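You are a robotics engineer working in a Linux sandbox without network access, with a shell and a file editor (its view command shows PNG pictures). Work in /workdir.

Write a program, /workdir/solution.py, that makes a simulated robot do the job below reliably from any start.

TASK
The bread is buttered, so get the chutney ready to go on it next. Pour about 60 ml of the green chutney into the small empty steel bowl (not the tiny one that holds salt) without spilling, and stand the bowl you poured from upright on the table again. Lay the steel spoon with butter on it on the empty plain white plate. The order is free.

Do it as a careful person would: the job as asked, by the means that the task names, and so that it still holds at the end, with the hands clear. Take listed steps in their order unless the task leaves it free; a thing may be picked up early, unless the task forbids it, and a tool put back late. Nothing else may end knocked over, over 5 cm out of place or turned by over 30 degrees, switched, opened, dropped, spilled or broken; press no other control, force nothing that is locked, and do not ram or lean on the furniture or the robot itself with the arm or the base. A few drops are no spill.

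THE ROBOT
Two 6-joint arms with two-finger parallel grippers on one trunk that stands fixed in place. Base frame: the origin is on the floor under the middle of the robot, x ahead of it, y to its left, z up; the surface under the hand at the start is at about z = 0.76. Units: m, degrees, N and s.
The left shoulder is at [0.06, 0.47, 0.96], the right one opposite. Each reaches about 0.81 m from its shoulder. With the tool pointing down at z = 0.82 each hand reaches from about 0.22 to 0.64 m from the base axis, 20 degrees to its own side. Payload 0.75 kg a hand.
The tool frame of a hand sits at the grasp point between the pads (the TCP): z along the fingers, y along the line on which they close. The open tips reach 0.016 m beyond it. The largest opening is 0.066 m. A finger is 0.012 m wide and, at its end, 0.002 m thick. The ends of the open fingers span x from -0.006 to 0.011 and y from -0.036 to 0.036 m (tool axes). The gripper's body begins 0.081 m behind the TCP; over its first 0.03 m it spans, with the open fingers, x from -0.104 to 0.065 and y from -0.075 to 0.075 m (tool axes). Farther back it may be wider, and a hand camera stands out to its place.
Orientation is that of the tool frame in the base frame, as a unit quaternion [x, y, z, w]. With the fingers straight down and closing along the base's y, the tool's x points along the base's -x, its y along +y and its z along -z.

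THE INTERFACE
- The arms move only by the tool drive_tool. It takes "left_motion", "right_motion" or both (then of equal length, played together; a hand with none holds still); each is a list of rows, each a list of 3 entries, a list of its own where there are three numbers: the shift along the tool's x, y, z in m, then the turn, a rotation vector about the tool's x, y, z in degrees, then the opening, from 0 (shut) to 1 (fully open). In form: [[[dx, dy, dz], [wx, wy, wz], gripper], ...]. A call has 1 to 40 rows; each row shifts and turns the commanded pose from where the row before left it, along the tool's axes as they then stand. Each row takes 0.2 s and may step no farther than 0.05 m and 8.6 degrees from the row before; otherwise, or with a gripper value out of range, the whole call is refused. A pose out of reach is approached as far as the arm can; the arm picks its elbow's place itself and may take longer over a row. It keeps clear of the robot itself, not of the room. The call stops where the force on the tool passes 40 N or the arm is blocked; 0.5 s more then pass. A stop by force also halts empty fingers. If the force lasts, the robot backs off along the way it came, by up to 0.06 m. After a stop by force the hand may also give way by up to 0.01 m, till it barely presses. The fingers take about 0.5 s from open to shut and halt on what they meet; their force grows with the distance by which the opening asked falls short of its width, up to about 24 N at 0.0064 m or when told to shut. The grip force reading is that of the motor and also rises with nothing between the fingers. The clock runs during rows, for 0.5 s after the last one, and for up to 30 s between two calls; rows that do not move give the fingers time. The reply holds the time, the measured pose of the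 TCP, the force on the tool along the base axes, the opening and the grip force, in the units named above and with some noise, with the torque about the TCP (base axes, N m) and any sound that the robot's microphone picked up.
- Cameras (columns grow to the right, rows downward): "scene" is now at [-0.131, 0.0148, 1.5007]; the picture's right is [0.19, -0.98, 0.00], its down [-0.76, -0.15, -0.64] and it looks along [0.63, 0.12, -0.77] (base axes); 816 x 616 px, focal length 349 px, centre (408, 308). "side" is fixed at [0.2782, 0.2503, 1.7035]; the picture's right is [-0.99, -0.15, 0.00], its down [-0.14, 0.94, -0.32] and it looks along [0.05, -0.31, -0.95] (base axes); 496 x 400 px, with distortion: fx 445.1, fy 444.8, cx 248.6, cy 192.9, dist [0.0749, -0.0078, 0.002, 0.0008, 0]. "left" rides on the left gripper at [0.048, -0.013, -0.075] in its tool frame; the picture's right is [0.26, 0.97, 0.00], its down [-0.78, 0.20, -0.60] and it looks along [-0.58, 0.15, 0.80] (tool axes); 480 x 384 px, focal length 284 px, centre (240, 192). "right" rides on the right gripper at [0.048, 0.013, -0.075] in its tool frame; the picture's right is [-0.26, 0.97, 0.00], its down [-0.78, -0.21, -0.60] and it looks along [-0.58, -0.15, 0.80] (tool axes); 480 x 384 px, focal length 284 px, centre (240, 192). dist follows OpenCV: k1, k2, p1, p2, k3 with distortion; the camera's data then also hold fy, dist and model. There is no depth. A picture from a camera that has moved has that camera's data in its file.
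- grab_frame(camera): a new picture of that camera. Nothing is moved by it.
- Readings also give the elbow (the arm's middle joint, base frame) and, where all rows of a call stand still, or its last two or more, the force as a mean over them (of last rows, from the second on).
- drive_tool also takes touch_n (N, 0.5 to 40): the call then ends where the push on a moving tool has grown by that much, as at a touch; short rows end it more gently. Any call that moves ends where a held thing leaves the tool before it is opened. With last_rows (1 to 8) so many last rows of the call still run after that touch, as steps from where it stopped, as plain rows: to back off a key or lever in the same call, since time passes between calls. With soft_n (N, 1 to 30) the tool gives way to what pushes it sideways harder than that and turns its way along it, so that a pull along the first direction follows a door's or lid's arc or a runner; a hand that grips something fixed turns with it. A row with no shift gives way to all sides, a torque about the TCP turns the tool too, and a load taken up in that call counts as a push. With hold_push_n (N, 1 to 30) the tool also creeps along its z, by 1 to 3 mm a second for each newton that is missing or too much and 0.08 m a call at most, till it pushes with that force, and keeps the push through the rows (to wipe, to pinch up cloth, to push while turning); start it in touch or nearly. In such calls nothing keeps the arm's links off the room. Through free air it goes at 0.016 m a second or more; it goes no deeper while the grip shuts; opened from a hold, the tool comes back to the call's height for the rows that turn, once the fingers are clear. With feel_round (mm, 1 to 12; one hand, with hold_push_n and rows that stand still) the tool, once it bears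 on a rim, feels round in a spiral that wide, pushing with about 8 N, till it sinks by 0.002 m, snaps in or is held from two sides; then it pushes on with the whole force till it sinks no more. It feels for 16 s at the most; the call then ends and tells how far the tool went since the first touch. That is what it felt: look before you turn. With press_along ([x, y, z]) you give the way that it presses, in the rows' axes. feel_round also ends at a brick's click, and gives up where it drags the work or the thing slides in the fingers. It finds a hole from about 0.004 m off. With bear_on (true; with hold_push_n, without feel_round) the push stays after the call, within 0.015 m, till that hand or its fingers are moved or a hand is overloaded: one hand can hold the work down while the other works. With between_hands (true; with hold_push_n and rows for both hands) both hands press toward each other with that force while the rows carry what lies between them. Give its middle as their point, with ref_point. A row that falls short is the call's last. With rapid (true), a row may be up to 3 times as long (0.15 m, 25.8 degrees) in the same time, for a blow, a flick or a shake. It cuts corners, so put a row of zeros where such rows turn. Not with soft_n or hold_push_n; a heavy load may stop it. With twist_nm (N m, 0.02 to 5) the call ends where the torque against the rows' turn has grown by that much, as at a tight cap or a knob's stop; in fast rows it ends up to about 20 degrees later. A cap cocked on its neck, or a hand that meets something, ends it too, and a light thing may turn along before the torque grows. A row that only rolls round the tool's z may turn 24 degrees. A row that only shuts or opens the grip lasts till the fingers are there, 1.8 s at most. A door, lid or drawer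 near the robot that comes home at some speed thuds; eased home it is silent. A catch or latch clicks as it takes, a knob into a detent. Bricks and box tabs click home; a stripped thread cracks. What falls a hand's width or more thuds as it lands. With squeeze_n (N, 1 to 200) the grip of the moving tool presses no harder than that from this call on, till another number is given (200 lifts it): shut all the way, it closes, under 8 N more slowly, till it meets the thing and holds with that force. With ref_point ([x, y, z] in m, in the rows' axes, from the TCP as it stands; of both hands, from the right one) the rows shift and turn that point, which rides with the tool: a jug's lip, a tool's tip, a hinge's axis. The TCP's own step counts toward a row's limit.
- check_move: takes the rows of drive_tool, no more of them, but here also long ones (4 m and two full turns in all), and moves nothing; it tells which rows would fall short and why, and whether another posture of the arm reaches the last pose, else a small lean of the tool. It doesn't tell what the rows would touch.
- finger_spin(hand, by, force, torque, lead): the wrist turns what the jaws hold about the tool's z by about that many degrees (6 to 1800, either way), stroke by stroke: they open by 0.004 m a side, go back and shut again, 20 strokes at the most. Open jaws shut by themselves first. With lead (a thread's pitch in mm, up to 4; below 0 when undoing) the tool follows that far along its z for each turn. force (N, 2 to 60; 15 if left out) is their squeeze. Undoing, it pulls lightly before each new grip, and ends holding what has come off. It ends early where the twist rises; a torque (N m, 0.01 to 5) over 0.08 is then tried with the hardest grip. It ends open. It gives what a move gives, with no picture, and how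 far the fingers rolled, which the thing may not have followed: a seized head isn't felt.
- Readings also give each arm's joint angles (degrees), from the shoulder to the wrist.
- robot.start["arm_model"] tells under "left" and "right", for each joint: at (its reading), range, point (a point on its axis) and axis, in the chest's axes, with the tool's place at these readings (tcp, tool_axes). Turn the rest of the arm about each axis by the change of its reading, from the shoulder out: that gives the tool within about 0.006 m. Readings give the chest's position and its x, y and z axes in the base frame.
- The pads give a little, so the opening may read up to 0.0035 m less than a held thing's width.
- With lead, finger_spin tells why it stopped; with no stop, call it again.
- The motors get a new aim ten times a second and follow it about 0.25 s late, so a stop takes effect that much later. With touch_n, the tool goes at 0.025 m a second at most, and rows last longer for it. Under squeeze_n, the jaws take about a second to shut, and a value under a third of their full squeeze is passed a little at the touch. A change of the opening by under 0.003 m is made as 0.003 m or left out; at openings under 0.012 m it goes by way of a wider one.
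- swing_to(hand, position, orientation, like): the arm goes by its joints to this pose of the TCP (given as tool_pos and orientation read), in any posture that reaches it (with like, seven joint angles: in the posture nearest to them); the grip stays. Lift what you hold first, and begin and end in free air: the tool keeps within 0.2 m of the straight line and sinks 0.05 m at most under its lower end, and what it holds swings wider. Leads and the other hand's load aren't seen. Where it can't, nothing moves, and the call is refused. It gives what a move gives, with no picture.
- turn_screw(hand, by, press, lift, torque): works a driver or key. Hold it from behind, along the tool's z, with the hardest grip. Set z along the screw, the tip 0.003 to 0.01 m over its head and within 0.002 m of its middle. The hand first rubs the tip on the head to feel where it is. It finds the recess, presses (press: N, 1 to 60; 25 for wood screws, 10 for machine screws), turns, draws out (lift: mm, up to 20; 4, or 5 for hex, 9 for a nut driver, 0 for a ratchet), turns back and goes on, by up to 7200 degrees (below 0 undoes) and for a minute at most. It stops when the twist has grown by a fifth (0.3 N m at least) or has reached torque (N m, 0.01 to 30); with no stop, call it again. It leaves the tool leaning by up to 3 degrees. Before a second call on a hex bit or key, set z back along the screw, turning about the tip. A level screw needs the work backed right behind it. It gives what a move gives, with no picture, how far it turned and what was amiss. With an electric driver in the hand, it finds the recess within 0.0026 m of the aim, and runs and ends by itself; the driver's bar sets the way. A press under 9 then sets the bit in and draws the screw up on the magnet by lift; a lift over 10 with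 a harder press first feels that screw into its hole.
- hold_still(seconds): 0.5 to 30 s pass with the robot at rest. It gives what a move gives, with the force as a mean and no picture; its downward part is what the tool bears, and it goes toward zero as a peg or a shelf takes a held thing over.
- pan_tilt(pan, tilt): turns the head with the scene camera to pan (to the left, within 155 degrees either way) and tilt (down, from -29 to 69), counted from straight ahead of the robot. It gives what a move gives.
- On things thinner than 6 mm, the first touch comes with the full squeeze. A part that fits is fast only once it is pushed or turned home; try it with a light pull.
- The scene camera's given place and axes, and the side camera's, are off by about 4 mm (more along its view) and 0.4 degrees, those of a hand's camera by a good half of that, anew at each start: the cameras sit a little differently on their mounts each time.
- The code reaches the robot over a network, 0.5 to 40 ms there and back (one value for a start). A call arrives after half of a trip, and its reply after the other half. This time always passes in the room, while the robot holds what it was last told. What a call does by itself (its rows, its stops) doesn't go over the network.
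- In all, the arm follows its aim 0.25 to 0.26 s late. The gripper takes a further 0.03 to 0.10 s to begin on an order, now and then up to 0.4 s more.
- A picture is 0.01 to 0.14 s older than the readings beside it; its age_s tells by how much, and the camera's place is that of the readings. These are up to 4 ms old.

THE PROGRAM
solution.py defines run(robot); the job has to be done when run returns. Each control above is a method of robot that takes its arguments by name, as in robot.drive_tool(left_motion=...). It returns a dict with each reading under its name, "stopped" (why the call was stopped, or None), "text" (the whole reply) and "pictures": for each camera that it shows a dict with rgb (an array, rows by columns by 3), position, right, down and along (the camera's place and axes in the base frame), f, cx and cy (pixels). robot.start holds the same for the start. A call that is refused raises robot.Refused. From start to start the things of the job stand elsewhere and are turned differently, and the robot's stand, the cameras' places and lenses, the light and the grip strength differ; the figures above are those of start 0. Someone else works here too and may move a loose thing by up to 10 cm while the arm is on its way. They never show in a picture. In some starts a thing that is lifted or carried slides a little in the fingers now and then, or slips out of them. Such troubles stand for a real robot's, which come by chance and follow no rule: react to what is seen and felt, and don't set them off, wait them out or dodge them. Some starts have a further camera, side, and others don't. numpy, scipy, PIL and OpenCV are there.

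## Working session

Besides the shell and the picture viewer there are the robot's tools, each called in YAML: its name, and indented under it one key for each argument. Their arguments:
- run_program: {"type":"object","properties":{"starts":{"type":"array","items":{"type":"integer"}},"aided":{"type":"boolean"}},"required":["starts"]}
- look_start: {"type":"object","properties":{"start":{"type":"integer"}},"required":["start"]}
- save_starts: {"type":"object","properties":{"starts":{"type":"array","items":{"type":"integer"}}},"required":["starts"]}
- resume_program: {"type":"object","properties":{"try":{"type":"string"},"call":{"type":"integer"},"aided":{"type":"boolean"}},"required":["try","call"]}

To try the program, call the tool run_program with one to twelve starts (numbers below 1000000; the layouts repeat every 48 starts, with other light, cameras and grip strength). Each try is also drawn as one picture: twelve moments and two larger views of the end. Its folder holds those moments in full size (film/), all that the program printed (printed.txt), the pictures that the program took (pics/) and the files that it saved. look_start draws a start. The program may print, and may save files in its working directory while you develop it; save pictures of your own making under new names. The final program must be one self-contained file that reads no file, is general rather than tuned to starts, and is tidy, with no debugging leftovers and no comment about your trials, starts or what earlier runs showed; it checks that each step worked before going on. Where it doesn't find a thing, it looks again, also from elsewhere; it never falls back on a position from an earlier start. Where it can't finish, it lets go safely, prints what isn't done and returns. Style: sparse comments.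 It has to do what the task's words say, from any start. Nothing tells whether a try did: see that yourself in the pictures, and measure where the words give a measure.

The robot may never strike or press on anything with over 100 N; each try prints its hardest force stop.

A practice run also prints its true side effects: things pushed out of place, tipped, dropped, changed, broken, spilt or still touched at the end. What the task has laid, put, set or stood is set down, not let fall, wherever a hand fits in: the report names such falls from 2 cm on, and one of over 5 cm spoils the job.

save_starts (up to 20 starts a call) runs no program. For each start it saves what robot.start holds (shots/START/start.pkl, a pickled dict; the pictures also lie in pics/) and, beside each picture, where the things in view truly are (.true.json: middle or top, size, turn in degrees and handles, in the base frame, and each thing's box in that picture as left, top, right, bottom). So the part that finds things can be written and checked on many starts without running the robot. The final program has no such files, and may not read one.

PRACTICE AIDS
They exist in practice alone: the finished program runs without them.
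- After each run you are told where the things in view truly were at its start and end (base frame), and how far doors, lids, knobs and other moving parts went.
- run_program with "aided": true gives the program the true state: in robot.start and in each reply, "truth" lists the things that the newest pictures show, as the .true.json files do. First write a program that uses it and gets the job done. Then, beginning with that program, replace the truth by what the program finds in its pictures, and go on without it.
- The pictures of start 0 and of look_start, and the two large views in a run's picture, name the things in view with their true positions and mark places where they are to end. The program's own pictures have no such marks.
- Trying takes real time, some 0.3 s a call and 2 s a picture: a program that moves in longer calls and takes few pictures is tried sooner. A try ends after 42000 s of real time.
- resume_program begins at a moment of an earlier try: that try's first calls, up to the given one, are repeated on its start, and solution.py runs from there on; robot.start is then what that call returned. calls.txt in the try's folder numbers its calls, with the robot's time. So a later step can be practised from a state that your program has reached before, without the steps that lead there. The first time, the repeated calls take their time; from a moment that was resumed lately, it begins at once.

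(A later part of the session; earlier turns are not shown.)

```bash
cd /workdir && cat src/p2_sight.py src/p4_plan.py
```

```text
# ---------------------------------------------------------------- sight

CELL = 0.002
# The spoon's half width along its length, from the end of the handle to the tip.
SPOON_OUTLINE = ([-0.092, -0.085, -0.07, -0.04, -0.01, 0.015, 0.024, 0.035, 0.05, 0.065, 0.08, 0.092],
                 [0.004, 0.008, 0.009, 0.0075, 0.005, 0.004, 0.008, 0.017, 0.021, 0.0195, 0.013, 0.002])
SPOON_HEIGHT, BUTTER_AT, PLATE_WELL = 0.009, 0.07, 0.009
# How much higher the chutney lies on average than along the wall.
HEAP = 0.0006


def ramp(x, low, high):
    return np.clip((x - low) / (high - low), 0, 1)


def sample(image, uv):
    return map_coordinates(image, [uv[..., 1], uv[..., 0]], order=1, cval=np.nan)


def circle(centre, normal, radius, n):
    return centre + radius * heading(np.arange(n) * 360 / n) @ between(UP, normal).T


def offsets(reach):
    g = np.arange(-round(reach / CELL), round(reach / CELL) + 1) * CELL
    return np.meshgrid(g, g, indexing="ij")


def mean_under(image, mask):
    return cv2.filter2D(image, -1, (mask / mask.sum()).astype(np.float32), borderType=cv2.BORDER_REPLICATE)


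class Camera:
    def __init__(self, picture):
        self.position = np.array(picture["position"], float)
        self.axes = Rotation.from_matrix(np.transpose([picture[k] for k in ("right", "down", "along")])).as_matrix()
        self.focal, self.centre = picture["f"], np.array([picture["cx"], picture["cy"]]) - 0.5
        self.rgb = np.asarray(picture["rgb"], np.float32)
        r, g, b = np.moveaxis(cv2.GaussianBlur(self.rgb, (0, 0), 0.7), -1, 0)
        self.red = (r - g) / (r + g + 20)
        self.green = (g - np.maximum(r, b)) / (g + 20)
        self.blue = (b - np.maximum(r, g)) / (b + 20)
        self.yellow = (np.minimum(r, g) - b - abs(r - g)) / (g + 20)
        self.light = np.maximum(r, np.maximum(g, b))
        self.wood = ramp(self.red, 0.06, 0.22)

    def pixels(self, points):
        q = (np.asarray(points) - self.position) @ self.axes
        return q[..., :2] / np.maximum(q[..., 2:], 1e-3) * self.focal + self.centre

    def rays(self, uv):
        return np.concatenate([(uv - self.centre) / self.focal, np.ones_like(uv[..., :1])], -1) @ self.axes.T

    def hit(self, uv, point, normal):
        rays = self.rays(uv)
        return self.position + rays * ((point - self.position) @ normal / (rays @ normal))[..., None]

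    def at(self, image, points):
        return sample(image, self.pixels(points))


class TopView:
    """A picture seen as if from straight above, over a rectangle of the table."""

    def __init__(self, camera, low, high):
        self.camera, self.low = camera, np.array(low[:2])
        self.x, self.y = np.meshgrid(np.arange(low[0], high[0], CELL), np.arange(low[1], high[1], CELL), indexing="ij")

    def of(self, image, z, unseen=0.5):
        uv = self.camera.pixels(np.stack([self.x, self.y, np.full_like(self.x, z)], -1)).astype(np.float32)
        return cv2.remap(image.astype(np.float32), uv, None, cv2.INTER_LINEAR, borderValue=unseen)

    def peak(self, score, z):
        i = np.unravel_index(np.argmax(score), score.shape)
        return float(score[i]), np.array([self.x[i], self.y[i], z])

    def near(self, point, radius):
        return np.hypot(self.x - point[0], self.y - point[1]) < radius

    def find_round(self, thing, filling=None, least=0.5):
        """The middle of the rim of a round thing, which shows as a disc of its size on the red wood."""
        z = TABLE + thing.height
        r = np.hypot(*offsets(thing.radius + 0.01)) - thing.radius
        wood = self.of(self.camera.wood, z)
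        score = mean_under(wood, abs(r - 0.005) < 0.002) - mean_under(wood, abs(r + 0.003) < 0.002)
        score -= mean_under(wood, r < -0.005)
        if filling is not None:
            score -= 1 - ramp(mean_under(self.of(filling, z, 0), r < -0.012), 0.2, 0.7)
        score, middle = self.peak(score, z)
        if VERBOSE: print('round', thing.radius, round(score, 2), middle)  #D
        return middle if score > least else None

    def find_plate(self, least=0.5):
        return self.find_round(PLATE, (self.camera.light > 110) & (abs(self.camera.red) < 0.08) & (self.camera.yellow < 0.1), least)

    def find_spoon(self, directions, plate, z=TABLE + SPOON_HEIGHT, least=0.55):
        """The pose of the spoon on the wood or on the plate, x toward its buttered tip."""
        camera = self.camera
        ground = self.of(np.where(camera.light < 30, 0.5, camera.wood), z)
        if plate is not None and (dish := self.near(plate, PLATE.radius + 0.004)).any():
            light = self.of(camera.light, z)
            white = ramp(light / np.median(light[dish]), 0.65, 0.9) * (1 - self.of(ramp(camera.yellow, 0.05, 0.15), z))
            ground = np.maximum(ground, white * dish).astype(np.float32)
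        butter = self.of(ramp(camera.yellow, 0.05, 0.2), z, 0)
        x, y = offsets(0.104)
        found = []
        for direction in directions:
            c, s, _ = heading(direction)
            u, v = c * x + s * y, c * y - s * x
            beyond = abs(v) - np.interp(u, *SPOON_OUTLINE)
            score = 0.3 * mean_under(butter, np.hypot(u - BUTTER_AT, v) < 0.012)
            for part in (abs(u + 0.038) < 0.052, abs(u - 0.056) < 0.034):
                score += 0.5 * (mean_under(ground, part & (abs(beyond - 0.006) < 0.003)) - mean_under(ground, part & (beyond < 0)))
            found.append((*self.peak(score, z), direction))
        score, middle, direction = max(found, key=lambda f: f[0])
        if VERBOSE: print('spoon score', round(score, 2), middle, direction)  #D
        return frame(middle, yaw(direction)) if score > least else None


def fit_rim(camera, bowl, centre, normal=UP, search=60, lifted=False):
    """Middle and axis of a bowl's rim near the given pose, and the share of it that was seen.

    A standing bowl ends where the wood begins. Of the lifted one, the edge of its green inside is taken.
    """
    outside, radius = (1 - ramp(camera.green, 0, 0.3), wall_radius(bowl, 0.002)) if lifted else (ramp(camera.red, 0, 0.35), bowl.radius)
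    # Ratios of colours tell an edge from a shadow, but only their plain difference puts it in the right place.
    contrast = cv2.GaussianBlur(camera.rgb[..., 2 if lifted else 0] - camera.rgb[..., 1], (0, 0), 0.5)
    around, filling = ramp(outside, 0.17, 0.63), ramp(camera.green, 0.06, 0.16) * (bowl is SOURCE)
    g = np.arange(-search, search + 1, 2.0)
    shifts = np.stack(np.meshgrid(g, g), -1).reshape(-1, 1, 2)
    guesses = []
    for scale in (0.88, 0.94, 1, 1.06, 1.13):
        c = camera.position + (centre - camera.position) * scale
        outer, inner = (sample(around, camera.pixels(circle(c, normal, radius * k, 48)) + shifts) for k in (1.07, 0.94))
        score = np.nan_to_num(outer - inner).mean(1)
        score += 0.5 * np.nan_to_num(sample(filling, camera.pixels(circle(c, normal, radius * 0.7, 16)) + shifts)).mean(1)
        ray = unit(camera.rays(camera.pixels(c) + shifts[score.argmax(), 0]))
        guesses.append((score.max(), camera.position + ray * np.linalg.norm(c - camera.position)))
    x = np.r_[max(guesses, key=lambda guess: guess[0])[1], 0, 0]
    across = between(UP, normal)[:, :2]

    def axis(x):
        return unit(normal + across @ x[3:])

    def misfit(x):
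        spokes = camera.hit(edge, x[:3], axis(x)) - x[:3]
        on_rim = x[:3] + radius * spokes / np.linalg.norm(spokes, axis=1, keepdims=True)
        return np.r_[((camera.pixels(on_rim) - edge) * outward).sum(1), x[3:] / 0.1]

    for width in (12, 8, 5, 3, 2.5):
        uv = camera.pixels(circle(x[:3], axis(x), radius, 120))
        outward = (np.roll(uv, -1, 0) - np.roll(uv, 1, 0)) @ [[0, -1], [1, 0]]
        outward /= np.linalg.norm(outward, axis=1, keepdims=True) * np.sign(((uv - uv.mean(0)) * outward).sum())
        probes = uv[:, None] + np.arange(-width - 1.5, width + 1.51, 0.25)[:, None] * outward[:, None]
        profiles = sample(outside, probes)
        step = np.nan_to_num(profiles[:, 12:] - profiles[:, :-12])
        seen = step.max(1) > 0.34
        if width <= 3:
            profiles = sample(contrast, probes)
            step = np.nan_to_num(profiles[:, 9:-3] - profiles[:, 3:-9])
        if seen.sum() < 15:
            return centre, normal, 0.0
        edge, outward = probes[np.arange(len(uv)), step.argmax(1) + 6][seen], outward[seen]
        fit = least_squares(misfit, x, loss="cauchy", f_scale=max(0.5, width / 6), x_scale=[1e-3] * 3 + [1e-2] * 2)
        x = fit.x
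    return x[:3], axis(x), float((abs(fit.fun[:-2]) < 1).sum() / len(uv))


class Scene:
    """Where the things of the job stand, and how much room everything else leaves."""

    def __init__(self, camera):
        top = self.top = TopView(camera, (0.16, -0.7), (0.86, 0.7))
        self.source = top.find_round(SOURCE, ramp(camera.green, 0.08, 0.2))
        self.dip = top.find_round(DIP)
        self.plate = top.find_plate()
        self.spoon = top.find_spoon(range(0, 360, 10), self.plate)
        if self.spoon is not None:
            z = TABLE + SPOON_HEIGHT + PLATE_WELL * (self.plate is not None and apart(self.spoon[:3, 3], self.plate) < PLATE.radius)
            self.spoon = spoon_near(camera, frame(at_height(self.spoon[:3, 3], z), self.spoon[:3, :3]), self.plate, 8, 0.5)

        # One view gives no heights, so each kind of colour stands for the tallest thing that has it.
        wood_red = np.median(camera.red[camera.wood > 0.9]) if (camera.wood > 0.9).any() else 0.3
        kinds = [(camera.wood < 0.4, 0.02, 0.036, 0.024), (camera.blue > 0.25, 0.05, 0.075, 0.04),
                 ((camera.light < 70) & (camera.wood < 0.2), 0.09, 0.14, 0.09), (camera.red > wood_red + 0.16, 0.14, 0.21, 0.03)]
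        own = top.x < 0.235
        for middle, thing in ((self.source, SOURCE), (self.dip, DIP), (self.plate, PLATE)):
            if middle is not None:
                own |= top.near(middle + (middle - camera.position) * FLAT * (thing.height - 0.02) / 0.72, thing.radius + 0.004)
        if self.spoon is not None:
            own |= top.near(place(self.spoon, [[0.056, 0, 0]])[0], 0.038)
        self.layers = []
        for colour, seen_at, height, least in kinds:
            mask = ((top.of(colour, TABLE + seen_at, 0) > 0.5) & ~own).astype(np.uint8)
            mask = cv2.morphologyEx(mask, cv2.MORPH_OPEN, (np.hypot(*offsets(least / 2)) <= least / 2).astype(np.uint8))
            if mask.any():
                self.layers.append((TABLE + height, CELL * distance_transform_edt(mask == 0)))

    def rounds(self, *left_out):
        """Middle of the top and radius of the things of the job, as far as they were found."""
        things = {"source": (self.source, SOURCE.radius), "dip": (self.dip, DIP.radius), "plate": (self.plate, PLATE.radius),
                  "spoon": (None if self.spoon is None else place(self.spoon, [[0.058, 0, 0.012]])[0], 0.032)}
        return [thing for name, thing in things.items() if name not in left_out and thing[0] is not None]

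    def columns(self, points, rounds):
        """The top of each obstacle and the points' distance from it along the table."""
        cell = np.clip(np.rint((points[..., :2] - self.top.low) / CELL).astype(int), 0, np.array(self.top.x.shape) - 1)
        return ([(height, distance[cell[..., 0], cell[..., 1]]) for height, distance in self.layers]
                + [(middle[2], np.linalg.norm((points - middle)[..., :2], axis=-1) - radius) for middle, radius in rounds])

    def bare(self, points, rounds):
        """How far the table is bare around each point."""
        return np.min([distance for _, distance in self.columns(points, rounds)] + [points[..., 0] - 0.25], 0)

    def room(self, centres, radii, rounds):
        """The least clearance of each set of balls."""
        free = centres[..., 2] - TABLE
        for height, distance in self.columns(centres, rounds):
            free = np.minimum(free, np.hypot(np.maximum(distance, 0), np.maximum(centres[..., 2] - height, 0)))
        return (free - radii).min(-1)


def spoon_near(camera, guess, plate, degrees, least):
    top = TopView(camera, guess[:3, 3] - 0.135, guess[:3, 3] + 0.135)
    return top.find_spoon(azimuth(guess[:3, 0]) + np.arange(-degrees, degrees + 1, 2), plate, guess[2, 3], least)


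def hidden(eyes, points, balls):
    """For each eye and point, whether one of the balls is in between."""
    centres, radii = balls
    sights = points - eyes[:, None]
    length = np.linalg.norm(sights, axis=-1, keepdims=True)
    to_ball = centres - eyes[:, None]
    along = sights / length @ np.swapaxes(to_ball, -1, -2)
    return (((to_ball ** 2).sum(-1)[:, None] - along ** 2 < radii ** 2) & (along > 0) & (along < length)).any(-1)


def poured_ml(camera, rim, in_the_way):
    """The chutney in the steel bowl, from the line on its wall where the dull mirror image meets the brighter surface."""
    angles = np.linspace(-75, 75, 51)
    depths = np.arange(0.003, DIP.floor + 0.004, 0.0004)
    wall = (rim + wall_radius(DIP, depths)[:, None, None] * heading(azimuth(rim - camera.position) + angles)
            - depths[:, None, None] * UP)
    seen = np.linalg.norm(camera.hit(camera.pixels(wall), rim, UP) - rim, axis=-1) < 0.9 * DIP.radius
    seen &= ~hidden(camera.position[None], wall.reshape(-1, 3), in_the_way).reshape(seen.shape)
    green = ramp(np.nan_to_num(camera.at(camera.green, wall)), 0.06, 0.16)
    if (green * seen).sum() < 0.1 * seen.sum():
        return 0.0
    glow = np.log(np.nan_to_num(camera.at(camera.rgb[..., 1] - 0.5 * camera.rgb[..., 2], wall)).clip(0) + 10)
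    step = np.clip(glow[6:] - glow[:-6], 0, 0.3) * green[6:] * seen[6:] * seen[:-6]
    step = cv2.GaussianBlur(step, (1, 0), 0, sigmaY=1.2)
    # The thick chutney lies as a heap, so its line may slope to the side and toward the camera.
    depth, aside, ahead = np.reshape(np.meshgrid(depths[3:-3], np.linspace(-0.009, 0.009, 19), np.linspace(-0.012, 0.006, 10)), (3, -1, 1))
    lines = depth + aside * np.sin(np.radians(angles)) + ahead * (np.cos(np.radians(angles)) - 0.5)
    cells = np.stack(np.broadcast_arrays(np.arange(len(angles)), (lines - depths[3]) / 0.0004), -1)
    strength = np.nan_to_num(sample(step, cells)).mean(1) * (1 - 12 * np.hypot(aside, ahead)[:, 0])
    best = strength.argmax()
    if VERBOSE: print('level strength', round(strength[best], 3), 'depth', np.round(1e3 * np.r_[depth[best], aside[best], ahead[best]], 1), 'seen', round(seen.mean(), 2))  #D
    LINE[:] = [angles, lines[best], strength[best]]  #D
    return volume_ml(DIP, depth[best, 0] - HEAP) if strength[best] > 0.035 else None


LINE = [0, 0, 0]  #D
# ---------------------------------------------------------------- planning

SPOON_LIFT = 0.055
GRIP_DEPTH, BOWL_HOVER = 0.016, 0.07
CARRY_LOW, CARRY_HIGH = 0.022, 0.064
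# Against the tilt: the lip's height over the other bowl's rim, and how far it is held toward the shoulder.
LIP_HEIGHT = ([0, 24, 36, 48, 60, 72], [0.075, 0.064, 0.047, 0.035, 0.029, 0.027])
FIRST_LOOK, AIMED = 25, 33
LIP_SHORT = ([0, FIRST_LOOK, AIMED], [0.07, 0.012, 0])
# The chutney clings and falls behind the lip. How steep it has to be poured depends on how thick it is.
LIP_AHEAD, STEEP = 0.006, np.array([88, 96, 104, 112])
BOWL_BALLS = (np.vstack([0.028 * heading(np.arange(8) * 45) - 0.022 * UP, 0.042 * heading(np.arange(14) * 360 / 14) - 0.008 * UP]),
              np.r_[np.full(8, 0.022), np.full(14, 0.009)])
SPOTS = np.array([[x, y, TABLE] for x in np.arange(0.3, 0.57, 0.02) for y in np.arange(-0.16, 0.17, 0.02)])


def merit(arm, scene, poses, rounds):
    """Zero where a pose leaves plenty of joint range and room, minus infinity where it leaves too little."""
    ease = arm.ease(poses)
    room = scene.room(*arm.balls(poses), rounds)
    score = -3 * (1 - ramp(ease, 0, 14)) ** 2 - 3 * (1 - ramp(room, 0.005, 0.035)) ** 2
    return np.where((ease > 0) & (room > 0.005), score, -np.inf)


def merit_from_above(arm, scene, poses, rounds, height):
    return np.minimum(merit(arm, scene, poses, rounds), merit(arm, scene, shifted(poses, height * UP), rounds))


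def ranked(scores, n):
    """The indices of the n best finite scores."""
    order = np.argsort(-scores, axis=None)[:n]
    return [np.unravel_index(i, scores.shape) for i in order if np.isfinite(scores.flat[i])]


def best_of(plans):
    return max((plan for plan in plans if plan), key=lambda plan: plan.score, default=None)


def spoon_grasps():
    """Tool poses in the spoon's frame with the fingertips just clear of the table, and what speaks against each."""
    grasps, costs = [], []
    for along, facing, pitch in itertools.product((-0.005, -0.022, -0.038), (0, 180), range(-40, 41, 10)):
        reach = 0.016 * np.cos(np.radians(pitch)) + 0.006 * abs(np.sin(np.radians(pitch)))
        grasps.append(frame([along, 0, reach + 0.001 - SPOON_HEIGHT], fingers_down(facing, pitch)))
        costs.append((pitch / 50) ** 2 + abs(along + 0.012) * 20)
    return np.array(grasps), np.array(costs)


def rests_on_plate(arm, plate):
    """Poses of the spoon with its bowl in the well of the plate and its handle on the rim, and what speaks against each."""
    rests, costs = [], []
    for direction, nearer in itertools.product(range(0, 360, 10), (0, 0.012, 0.024)):
        middle = plate - 0.012 * heading(direction) + nearer * unit((arm.shoulder - plate) * FLAT)
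        rests.append(frame(at_height(middle, TABLE + PLATE_WELL + SPOON_HEIGHT + 0.004), yaw(direction) @ nod(4)))
        costs.append(nearer * 50)
    return np.array(rests), np.array(costs)


def spoon_handling(arm, scene, rests):
    """A score for each rest of the spoon and each grasp."""
    return merit_from_above(arm, scene, rests[..., None, :, :] @ spoon_grasps()[0], scene.rounds(), SPOON_LIFT)


def plan_spoon_move(arm, scene, rests, costs):
    grasps, grasp_costs = spoon_grasps()
    fingers = scene.bare(place(scene.spoon @ grasps, [[0, -0.024, 0], [0, 0.024, 0]]), scene.rounds("spoon", "plate")).min(-1)
    scores = (spoon_handling(arm, scene, scene.spoon) + spoon_handling(arm, scene, rests)
              - grasp_costs - costs[:, None] - 4 * (1 - ramp(fingers, 0, 0.012)))
    for r, g in ranked(scores, 30):
        carry = shifted(line(scene.spoon @ grasps[g], rests[r] @ grasps[g]), SPOON_LIFT * UP)
        if np.isfinite(merit(arm, scene, carry, scene.rounds())).all():
            return SimpleNamespace(score=scores[r, g], arm=arm, grasp=grasps[g], rest=rests[r])
    return None


def plan_spoon_relay(giver, taker, scene):
    """One hand lays the spoon on a bare spot from where the other one gets it to the plate."""
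    rests = frame(SPOTS[:, None] + SPOON_HEIGHT * UP, yaw(np.arange(0, 360, 20))).reshape(-1, 4, 4)
    outline = [[-0.085, 0, 0], [-0.05, 0, 0], [-0.02, -0.018, 0], [-0.02, 0.018, 0], [0.02, 0, 0], [0.055, 0, 0], [0.08, 0, 0]]
    bare = scene.bare(place(rests, outline), scene.rounds("spoon")).min(-1)
    rests, bare = rests[bare > 0.028], bare[bare > 0.028]
    if not len(rests):
        return None
    on_plate, costs = rests_on_plate(taker, scene.plate)
    onward = (spoon_handling(taker, scene, on_plate) - costs[:, None]).max(0) - spoon_grasps()[1]
    onward = (spoon_handling(taker, scene, rests) + onward).max(1)
    return plan_spoon_move(giver, scene, rests, 2 * (1 - ramp(bare, 0.028, 0.05)) - onward)


def plan_spoon(arms, scene):
    return (best_of(plan_spoon_move(arm, scene, *rests_on_plate(arm, scene.plate)) for arm in arms)
            or best_of(plan_spoon_relay(giver, taker, scene) for giver, taker in (arms, arms[::-1])))


def rim_grasps():
    """Pinches of the rim in the bowl's frame, which has x toward the lip. They lean so that the bowl hangs level."""
    grasps, costs = [], []
    for (pitch, lean, cost), side in itertools.product(((15, 10, 0), (30, 10, 0.5), (42, 10, 1.5), (52, 10, 3)), (-1, 1)):
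        R = turn([1, 0, 0], -side * lean) @ fingers_down(0, pitch)
        tip, inside = R @ [0.006, 0, 0.016], R[:, 2] * GRIP_DEPTH / -R[2, 2]
        pinch = frame([0.6 * inside[0] - tip[0] - 0.0015, side * 0.047 + inside[1] - tip[1], -GRIP_DEPTH - tip[2]], R)
        for lip in range(0, 181, 15):
            grasps.append(frame(np.zeros(3), yaw(side * lip)) @ pinch)
            costs.append(cost + (90 - abs(lip - 90)) / 45)
    return np.array(grasps), np.array(costs)


def bowl_balls(poses):
    return place(poses, BOWL_BALLS[0]), BOWL_BALLS[1]


def joined(*sets):
    return np.concatenate([centres for centres, _ in sets], -2), np.concatenate([radii for _, radii in sets])


def pouring(arm, dip, direction, tilt):
    """The pose of the chutney bowl with its lip over the other bowl. Until it can flow it stays nearer to the arm."""
    R = yaw(direction) @ nod(tilt)
    lip = (dip + LIP_AHEAD * heading(direction) + np.multiply.outer(np.interp(tilt, *LIP_HEIGHT), UP)
           + np.multiply.outer(np.interp(tilt, *LIP_SHORT), unit((arm.shoulder - dip) * FLAT)))
    return frame(lip - SOURCE.radius * R[..., 0], R)


def carry_path(arm, scene, grasp, start, end):
    """Poses of the upright bowl, just over the table where that is bare, with a score."""
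    path = np.concatenate([start[None], line(start, end, 0.01, 4)])
    crowded = scene.bare(path[:, :3, 3], scene.rounds("source")) < SOURCE.radius + 0.03
    way = np.linalg.norm((path[:, None, :3, 3] - path[crowded, :3, 3]) * FLAT, axis=-1).min(1, initial=1)
    path[:, 2, 3] = TABLE + SOURCE.height + np.clip(CARRY_HIGH - 2 * way, CARRY_LOW, None)
    score = merit(arm, scene, path @ grasp, scene.rounds("source")).min()
    if not np.isfinite(score) or scene.room(*bowl_balls(path), scene.rounds("source")).min() < 0.008:
        return None, -np.inf
    return path, score / 2 - (3 + 5 * crowded.mean()) * apart(start[:3, 3], end[:3, 3])


def picking(arm, scene, source, directions):
    """A score for each rim grasp and each direction of the lip."""
    poses = frame(source[..., None, None, :], yaw(directions)) @ rim_grasps()[0][:, None]
    fingers = scene.room(place(poses, [[0, -0.024, -0.01], [0, 0.024, -0.01]]), 0.012, scene.rounds("source"))
    approach = np.minimum(merit(arm, scene, poses, scene.rounds("source")), merit(arm, scene, withdrawn(poses, BOWL_HOVER), scene.rounds("source")))
    return approach - 5 * (1 - ramp(fingers, 0, 0.015))


def lookouts(arm, scene):
    """Poses from which this hand's camera sees the empty bowl and the air over it, with a score for each."""
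    aims = np.array([between(unit(z * UP - arm.lens), UP) for z in (-0.01, 0.012, 0.04)])
    direction, slope, distance, roll, aim = np.reshape(np.meshgrid(
        np.arange(0, 360, 15), (25, 32, 39, 47), (0.23, 0.28, 0.33), np.arange(-180, 180, 30), range(len(aims))), (5, -1))
    view = yaw(direction) @ nod(90 + slope)
    R = view @ yaw(roll) @ aims[aim.astype(int)]
    poses = frame(scene.dip + 0.045 * UP - distance[:, None] * view[..., 2] - R @ arm.lens, R)
    score = merit(arm, scene, poses, scene.rounds()) - 6 * (distance - 0.23) - ((slope - 31) / 14) ** 2
    score -= 4 * (1 - arm.sees(poses, circle(scene.dip + 0.075 * UP, UP, 0.085, 16)).mean(1))
    usable = (scene.room(*arm.balls(poses, fingers=True), scene.rounds()) > 0.03) & arm.sees(poses, circle(scene.dip, UP, DIP.radius + 0.008, 12)).all(1)
    groups = [np.where(usable & (direction == d), score, -np.inf) for d in np.unique(direction)]
    best = sorted((i for group in groups for i, in ranked(group, 40)), key=lambda i: -score[i])
    return poses[best], score[best]


def pouring_balls(arm, grasp, bowl):
    """What hangs over the other bowl: the hand, the tilted bowl and the tongue of chutney at its lip."""
    tongue = place(bowl, [[SOURCE.radius, y, 0] for y in (-0.012, 0, 0.012)]) - 0.004 * UP
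    return joined(arm.balls(bowl @ grasp), bowl_balls(bowl), (tongue, np.full(3, 0.008)))


def watching(eye, poses, arm, grasp, dip, direction, carried):
    """How well the pour is seen from each lookout of the other hand, which has to keep out of its way."""
    bowls = pouring(arm, dip, direction, np.array([FIRST_LOOK, AIMED, 50, 72, *STEEP[::3]]))
    lenses = place(poses, [eye.lens])[:, 0]
    passed = np.concatenate([carried, bowls])
    free = spacing(eye.balls(poses, fingers=True), joined(arm.balls(passed @ grasp), bowl_balls(passed)))
    wall = dip - 0.011 * UP + 0.035 * heading(azimuth(dip - lenses)[:, None] + np.linspace(-55, 55, 9))
    level = 1 - np.mean([hidden(lenses, wall, pouring_balls(arm, grasp, shifted(bowls[3], -drop * UP))) for drop in (0.003, 0.01)], (0, 2))
    rim = []
    for bowl in bowls[:3]:
        points, margin = (circle(bowl[:3, 3], bowl[:3, 2], SOURCE.radius + extra, 16) for extra in (0, 0.016))
        toward = lenses - bowl[:3, 3]
        facing = toward @ bowl[:3, 2] / np.linalg.norm(toward, axis=1)
        rim.append(ramp(facing, 0.1, 0.45) * (eye.sees(poses, margin) & ~hidden(lenses, points, arm.balls(bowl @ grasp))).mean(1))
    rim = np.min(rim, 0)
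    score = -5 * (1 - level) - 7 * (1 - rim) - 2 * (1 - ramp(free, 0.03, 0.06))
    return np.where((free > 0.03) & (level > 0.55) & (rim > 0.5), score, -np.inf)


def pour_scores(arm, scene, directions):
    """A score and the steepest tilt for each rim grasp and each direction of pouring."""
    grasps, costs = rim_grasps()
    bowls = pouring(arm, scene.dip, directions[:, None], np.array([0, 15, AIMED, 50, 70, *STEEP]))
    poses = bowls @ grasps[:, None, None]
    scores = merit(arm, scene, poses, scene.rounds("source")) - 8 * (1 - ramp(arm.inverse(poses)[..., 2], 42, 68)) ** 2
    scores = np.where(scene.room(*bowl_balls(bowls), scene.rounds("source", "dip")) > 0.015, scores, -np.inf)
    steeper = np.cumprod(np.isfinite(scores[..., 1 - len(STEEP):]), -1).sum(-1)
    return scores[..., :1 - len(STEEP)].min(-1) - costs[:, None] - np.array([5, 2, 0.5, 0])[steeper], STEEP[steeper]


def plan_pour(arm, eye, scene, source):
    directions = np.arange(0, 360, 15)
    picks = picking(arm, scene, source, directions)[:, None] - abs(wrap(directions - directions[:, None])) / 90
    scores, steepest = pour_scores(arm, scene, directions)
    scores = scores + picks.max(-1)
    poses, views = lookouts(eye, scene)
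    plans = []
    for g, d in ranked(scores, 40 if len(poses) else 0):
        if plans and best_of(plans).score > scores[g, d] + views[0] - 1:
            break
        grasp, start = rim_grasps()[0][g], frame(source, yaw(directions[picks[g, d].argmax()]))
        path, carrying = carry_path(arm, scene, grasp, start, pouring(arm, scene.dip, directions[d], 0))
        if path is None:
            continue
        sight = views + watching(eye, poses, arm, grasp, scene.dip, directions[d], path[::4])
        if np.isfinite(sight.max()):
            plans.append(SimpleNamespace(score=scores[g, d] + carrying + sight.max(), arm=arm, grasp=grasp, start=start, path=path,
                                         direction=directions[d], steepest=steepest[g, d], eye=eye, lookout=poses[sight.argmax()]))
            plans[-1].parts = np.round([scores[g, d], carrying, views[sight.argmax()], sight.max() - views[sight.argmax()], g, steepest[g, d]], 1)  #D
    return best_of(plans)


def plan_bowl_relay(giver, taker, scene):
    """One hand stands the chutney bowl on a bare spot from where the other one can pour it."""
    directions = np.arange(0, 360, 15)
    spots = SPOTS + SOURCE.height * UP
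    spots = spots[scene.bare(spots, scene.rounds("source")) > SOURCE.radius + 0.025]
    spots = spots[np.linalg.norm(spots - scene.source, axis=1) > 0.03]
    if not len(spots) or not np.isfinite(pour_scores(taker, scene, directions)[0].max()):
        return None
    grasps, costs = rim_grasps()
    plain = costs == 0
    give, take = (picking(arm, scene, spots, directions)[:, plain] for arm in (giver, taker))
    picks = picking(giver, scene, scene.source, directions)[plain, None] - abs(wrap(directions - directions[:, None])) / 90
    scores = give + picks.max(-1) + take.max((1, 2), keepdims=True)
    scores -= 2 * (1 - ramp(scene.bare(spots, scene.rounds("source")) - SOURCE.radius, 0.025, 0.05))[:, None, None]
    tried = set()
    for s, g, d in ranked(scores, 400):
        start, end = frame(scene.source, yaw(directions[picks[g, d].argmax()])), frame(spots[s], yaw(directions[d]))
        path, _ = carry_path(giver, scene, grasps[plain][g], start, end)
        if path is None or s in tried or len(tried) > 5:
            continue
        tried.add(s)
        onward = plan_pour(taker, giver, scene, spots[s])
        if onward:
            return SimpleNamespace(score=scores[s, g, d] + onward.score - 2, arm=giver, grasp=grasps[plain][g], start=start, path=path, eye=None)
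    return None


def plan_chutney(arms, scene):
    pairs = (arms, arms[::-1])
    direct = best_of(plan_pour(arm, eye, scene, scene.source) for arm, eye in pairs)
    if direct and direct.score > -8.5:
        return direct
    return best_of([direct] + [plan_bowl_relay(giver, taker, scene) for giver, taker in pairs])
```

run_program:
  starts: [1,26,28,14]
  aided: true

```text
start 1: the program ran to its end; ended at 307 s after 169 calls; force stops 0; side effects: none; picture: runs/021_start1/film.png
truly, at the start (base frame, m): steel bowl of green chutney middle [0.464, -0.169, 0.782], turned -2.0 degrees; small steel dip bowl middle [0.605, 0.033, 0.778], turned 0.0 degrees; plank table top [0.47, -0.05, 0.76], turned -90.0 degrees; steel butter spoon middle [0.303, -0.181, 0.766], turned 77.0 degrees; side plate middle [0.36, 0.215, 0.77], turned -90.0 degrees; butter-smeared bread slice middle [0.312, 0.017, 0.786]; bread slice middle [0.298, 0.012, 0.773]; speckled side plate middle [0.296, 0.01, 0.769], turned -90.0 degrees; tomato ketchup bottle flip lid middle [0.675, -0.3, 0.96], turned to -0.0 degrees (shut 0.0, open 150.0); tomato slice middle [0.358, 0.393, 0.774], turned -15.0 degrees; tiny steel salt bowl middle [0.652, -0.205, 0.774], turned -90.0 degrees; tomato ketchup bottle middle [0.675, -0.3, 0.858], turned -98.0 degrees; tomato slice middle [0.295, 0.41, 0.767], turned 33.0 degrees; tomato slice middle [0.364, 0.402, 0.767], turned -7.0 degrees; lunch box lid middle [0.53, -0.473, 0.827], turned to -0.0 degrees (shut 0.0, open 105.0)
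truly, at the end (base frame, m): steel bowl of green chutney middle [0.489, -0.005, 0.782], turned 0.0 degrees; small steel dip bowl middle [0.605, 0.033, 0.778], turned 0.0 degrees; plank table top [0.47, -0.05, 0.76], turned -90.0 degrees; steel butter spoon middle [0.339, 0.21, 0.778], turned 74.0 degrees; side plate middle [0.36, 0.215, 0.77], turned -90.0 degrees; tomato slice middle [0.325, 0.463, 0.768], turned 171.0 degrees; cucumber slice middle [0.358, 0.504, 0.771], turned 170.0 degrees; cucumber slice middle [0.316, 0.517, 0.767], turned 151.0 degrees; tomato slice middle [0.295, 0.41, 0.767], turned 33.0 degrees; steel plate of salad slices middle [0.34, 0.455, 0.769], turned -90.0 degrees; tomato slice middle [0.358, 0.393, 0.774], turned -15.0 degrees; cucumber slice middle [0.364, 0.513, 0.766], turned -95.0 degrees; tomato slice middle [0.364, 0.402, 0.767], turned -7.0 degrees; cucumber slice middle [0.399, 0.479, 0.766], turned 156.0 degrees; lunch box lid middle [0.53, -0.473, 0.827], turned to -0.0 degrees (shut 0.0, open 105.0); boiled potato slice middle [0.366, 0.648, 0.768], turned 171.0 degrees
truly, parts that move: tomato ketchup bottle flip lid turns from 0 (shut) to 150 (open) degrees: -0 at the start, -0 to -0 on the way, -0 at the end; lunch box lid turns from 0 (shut) to 105 (open) degrees: -0 at the start, -0 to -0 on the way, -0 at the end; dial turns from 0 (shut) to 355 (open) degrees: 0 at the start, 0 to 0 on the way, 0 at the end; sandwich press lid turns from 0 (shut) to 100 (open) degrees: -0 at the start, -0 to -0 on the way, -0 at the end

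start 26: the program ran to its end; ended at 337 s after 183 calls; force stops 0; side effects: none; picture: runs/021_start26/film.png
truly, at the start (base frame, m): steel bowl of green chutney middle [0.461, -0.076, 0.782], turned 86.0 degrees; small steel dip bowl middle [0.559, 0.059, 0.778], turned -116.0 degrees; plank table top [0.47, -0.05, 0.76], turned -90.0 degrees; steel butter spoon middle [0.303, -0.181, 0.766], turned 77.0 degrees; side plate middle [0.36, 0.215, 0.77], turned -90.0 degrees; butter-smeared bread slice middle [0.312, 0.017, 0.786]; bread slice middle [0.298, 0.012, 0.773]; speckled side plate middle [0.296, 0.009, 0.769], turned -90.0 degrees; tomato slice middle [0.358, 0.393, 0.774], turned -15.0 degrees; tomato slice middle [0.364, 0.402, 0.767], turned -7.0 degrees; tomato slice middle [0.295, 0.41, 0.767], turned 33.0 degrees; tomato ketchup bottle flip lid middle [0.675, -0.3, 0.96], turned to -0.0 degrees (shut 0.0, open 150.0); steel plate of salad slices middle [0.34, 0.455, 0.769], turned -90.0 degrees; tomato slice middle [0.325, 0.463, 0.768], turned 171.0 degrees; tomato ketchup bottle middle [0.675, -0.3, 0.858], turned -98.0 degrees; tiny steel salt bowl middle [0.652, -0.205, 0.774], turned -90.0 degrees
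truly, at the end (base frame, m): steel bowl of green chutney middle [0.467, -0.081, 0.782], turned 88.0 degrees; small steel dip bowl middle [0.559, 0.059, 0.778], turned -116.0 degrees; plank table top [0.47, -0.05, 0.76], turned -90.0 degrees; steel butter spoon middle [0.35, 0.18, 0.776], turned 68.0 degrees; side plate middle [0.36, 0.215, 0.77], turned -90.0 degrees; tomato slice middle [0.325, 0.463, 0.768], turned 171.0 degrees; cucumber slice middle [0.358, 0.504, 0.771], turned 170.0 degrees; cucumber slice middle [0.316, 0.516, 0.767], turned 151.0 degrees; tomato slice middle [0.295, 0.41, 0.767], turned 33.0 degrees; steel plate of salad slices middle [0.34, 0.455, 0.769], turned -90.0 degrees; tomato slice middle [0.358, 0.393, 0.774], turned -15.0 degrees; cucumber slice middle [0.364, 0.513, 0.766], turned -95.0 degrees; tomato slice middle [0.364, 0.402, 0.767], turned -7.0 degrees; cucumber slice middle [0.399, 0.478, 0.766], turned 156.0 degrees; lunch box lid middle [0.53, -0.473, 0.827], turned to -0.0 degrees (shut 0.0, open 105.0); boiled potato slice middle [0.366, 0.648, 0.768], turned 171.0 degrees
truly, parts that move: tomato ketchup bottle flip lid turns from 0 (shut) to 150 (open) degrees: -0 at the start, -0 to -0 on the way, -0 at the end; lunch box lid turns from 0 (shut) to 105 (open) degrees: -0 at the start, -0 to -0 on the way, -0 at the end; sandwich press lid turns from 0 (shut) to 100 (open) degrees: -0 at the start, -0 to -0 on the way, -0 at the end; dial turns from 0 (shut) to 355 (open) degrees: 0 at the start, 0 to 0 on the way, 0 at the end

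start 28: the program ran to its end; ended at 214 s after 109 calls; force stops 0; side effects: none; picture: runs/021_start28/film.png
truly, at the start (base frame, m): steel bowl of green chutney middle [0.557, -0.272, 0.782], turned -66.0 degrees; small steel dip bowl middle [0.592, 0.035, 0.778], turned -101.0 degrees; plank table top [0.52, -0.05, 0.76], turned -90.0 degrees; steel butter spoon middle [0.353, -0.181, 0.766], turned 77.0 degrees; side plate middle [0.41, 0.215, 0.77], turned -90.0 degrees; butter-smeared bread slice middle [0.362, 0.017, 0.786]; bread slice middle [0.348, 0.012, 0.773]; speckled side plate middle [0.346, 0.009, 0.769], turned -90.0 degrees; tomato ketchup bottle flip lid middle [0.725, -0.3, 0.96], turned to -0.0 degrees (shut 0.0, open 150.0); tomato slice middle [0.408, 0.393, 0.774], turned -15.0 degrees; tiny steel salt bowl middle [0.702, -0.205, 0.774], turned -90.0 degrees; tomato ketchup bottle middle [0.725, -0.3, 0.858], turned -98.0 degrees; lunch box lid middle [0.58, -0.473, 0.827], turned to -0.0 degrees (shut 0.0, open 105.0); tomato slice middle [0.345, 0.41, 0.767], turned 33.0 degrees; tomato slice middle [0.414, 0.402, 0.767], turned -7.0 degrees; lunch box middle [0.58, -0.47, 0.782], turned -2.0 degrees
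truly, at the end (base frame, m): steel bowl of green chutney middle [0.565, -0.274, 0.782], turned -72.0 degrees; small steel dip bowl middle [0.592, 0.035, 0.778], turned -101.0 degrees; plank table top [0.52, -0.05, 0.76], turned -90.0 degrees; steel butter spoon middle [0.387, 0.19, 0.777], turned 58.0 degrees; side plate middle [0.41, 0.215, 0.77], turned -90.0 degrees; tomato slice middle [0.375, 0.463, 0.768], turned 171.0 degrees; tomato slice middle [0.345, 0.41, 0.767], turned 33.0 degrees; cucumber slice middle [0.366, 0.516, 0.767], turned 151.0 degrees; steel plate of salad slices middle [0.39, 0.455, 0.769], turned -90.0 degrees; cucumber slice middle [0.408, 0.504, 0.771], turned 170.0 degrees; tomato slice middle [0.408, 0.393, 0.774], turned -15.0 degrees; cucumber slice middle [0.414, 0.513, 0.766], turned -95.0 degrees; tomato slice middle [0.414, 0.402, 0.767], turned -7.0 degrees; cucumber slice middle [0.449, 0.478, 0.766], turned 156.0 degrees; lunch box lid middle [0.58, -0.473, 0.827], turned to -0.0 degrees (shut 0.0, open 105.0); boiled potato slice middle [0.416, 0.648, 0.768], turned 171.0 degrees
truly, parts that move: tomato ketchup bottle flip lid turns from 0 (shut) to 150 (open) degrees: -0 at the start, -0 to -0 on the way, -0 at the end; lunch box lid turns from 0 (shut) to 105 (open) degrees: -0 at the start, -0 to -0 on the way, -0 at the end; sandwich press lid turns from 0 (shut) to 100 (open) degrees: -0 at the start, -0 to -0 on the way, -0 at the end; sandwich press switch turns from -7 (shut) to 7 (open) degrees: -7 at the start, -7 to -7 on the way, -7 at the end; dial turns from 0 (shut) to 355 (open) degrees: 0 at the start, 0 to 0 on the way, 0 at the end

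start 14: the program ran to its end; ended at 305 s after 159 calls; force stops 0; side effects: spilled 8 ml or g; something was spilt; picture: runs/021_start14/film.png
truly, at the start (base frame, m): steel bowl of green chutney middle [0.495, -0.28, 0.782], turned 64.0 degrees; small steel dip bowl middle [0.615, 0.105, 0.778], turned -63.0 degrees; plank table top [0.52, -0.05, 0.76], turned -90.0 degrees; steel butter spoon middle [0.353, -0.181, 0.766], turned 77.0 degrees; side plate middle [0.381, 0.217, 0.77], turned -92.0 degrees; butter-smeared bread slice middle [0.362, 0.017, 0.786]; bread slice middle [0.348, 0.012, 0.773]; speckled side plate middle [0.346, 0.009, 0.769], turned -90.0 degrees; tomato slice middle [0.408, 0.393, 0.774], turned -15.0 degrees; tomato slice middle [0.345, 0.41, 0.767], turned 33.0 degrees; tomato slice middle [0.414, 0.402, 0.767], turned -7.0 degrees; tomato ketchup bottle flip lid middle [0.725, -0.3, 0.96], turned to -0.0 degrees (shut 0.0, open 150.0); tiny steel salt bowl middle [0.702, -0.205, 0.774], turned -90.0 degrees; steel plate of salad slices middle [0.39, 0.455, 0.769], turned -90.0 degrees; tomato slice middle [0.375, 0.463, 0.768], turned 171.0 degrees
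truly, at the end (base frame, m): steel bowl of green chutney middle [0.542, 0.001, 0.782], turned 83.0 degrees; small steel dip bowl middle [0.615, 0.105, 0.778], turned -63.0 degrees; plank table top [0.52, -0.05, 0.76], turned -90.0 degrees; steel butter spoon middle [0.373, 0.176, 0.776], turned 58.0 degrees; side plate middle [0.381, 0.217, 0.77], turned -92.0 degrees; tomato slice middle [0.375, 0.463, 0.768], turned 171.0 degrees; cucumber slice middle [0.366, 0.516, 0.767], turned 151.0 degrees; tomato slice middle [0.345, 0.41, 0.767], turned 33.0 degrees; cucumber slice middle [0.408, 0.504, 0.771], turned 170.0 degrees; steel plate of salad slices middle [0.39, 0.455, 0.769], turned -90.0 degrees; tomato slice middle [0.408, 0.393, 0.774], turned -15.0 degrees; cucumber slice middle [0.414, 0.513, 0.766], turned -95.0 degrees; tomato slice middle [0.414, 0.402, 0.767], turned -7.0 degrees; cucumber slice middle [0.449, 0.478, 0.766], turned 156.0 degrees; boiled potato slice middle [0.416, 0.648, 0.768], turned 171.0 degrees; onion slice middle [0.333, 0.685, 0.766], turned 160.0 degrees
truly, parts that move: tomato ketchup bottle flip lid turns from 0 (shut) to 150 (open) degrees: -0 at the start, -0 to -0 on the way, -0 at the end; lunch box lid turns from 0 (shut) to 105 (open) degrees: -0 at the start, -0 to -0 on the way, -0 at the end; dial turns from 0 (shut) to 355 (open) degrees: 0 at the start, 0 to 0 on the way, 0 at the end; sandwich press lid turns from 0 (shut) to 100 (open) degrees: -0 at the start, -0 to -0 on the way, -0 at the end
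```

```bash
cd /workdir && cat tools/brief.py tools/strip.py && python tools/brief.py runs/021_start14 2>&1 | head -120
```

```text
import sys,re
for run in sys.argv[1:]:
    print('=====',run)
    out=[]
    for l in open(f'/workdir/runs/{run}/log.txt'):
        l=l.rstrip()
        if re.match(r'\s+t \d|round |spoon score|   resync|aside|   true |level strength|bowl (left|right)',l): continue
        l=re.sub(r'\s+',' ',l).replace('[ ','[').replace('.]',']').replace('. ',' ')
        l=re.sub(r'dip 0\.[5-9]\d* \[[^\]]*\] ','',l)
        if l.startswith((' ML',' held')): out[-1]+=l
        else: out.append(l)
    print('\n'.join(o[:190] for o in out[:70]))
from logs import *
# strip.py RUN:i,j,k ... [zoom up]
ims=[];names=[]
import os
zoom=float(os.environ.get('Z',2)); up=float(os.environ.get('U',.05)); size=eval(os.environ.get('S','320,360')); cols=int(os.environ.get('C',6))
for a in sys.argv[1:]:
    run,idx=a.split(':'); L=frames(run)
    for i in map(int,idx.split(',')):
        im,draw=upright(L[i],size,zoom,up); ims.append(im); names.append(f"{run[4:]} {i} t{L[i]['tilt']:.0f}")
mont(ims,cols,'/workdir/out/a.png',names)
===== runs/021_start14
Traceback (most recent call last):
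  File "/workdir/tools/brief.py", line 5, in <module>
    for l in open(f'/workdir/runs/{run}/log.txt'):
             ~~~~^^^^^^^^^^^^^^^^^^^^^^^^^^^^^^^^
FileNotFoundError: [Errno 2] No such file or directory: '/workdir/runs/runs/021_start14/log.txt'
```

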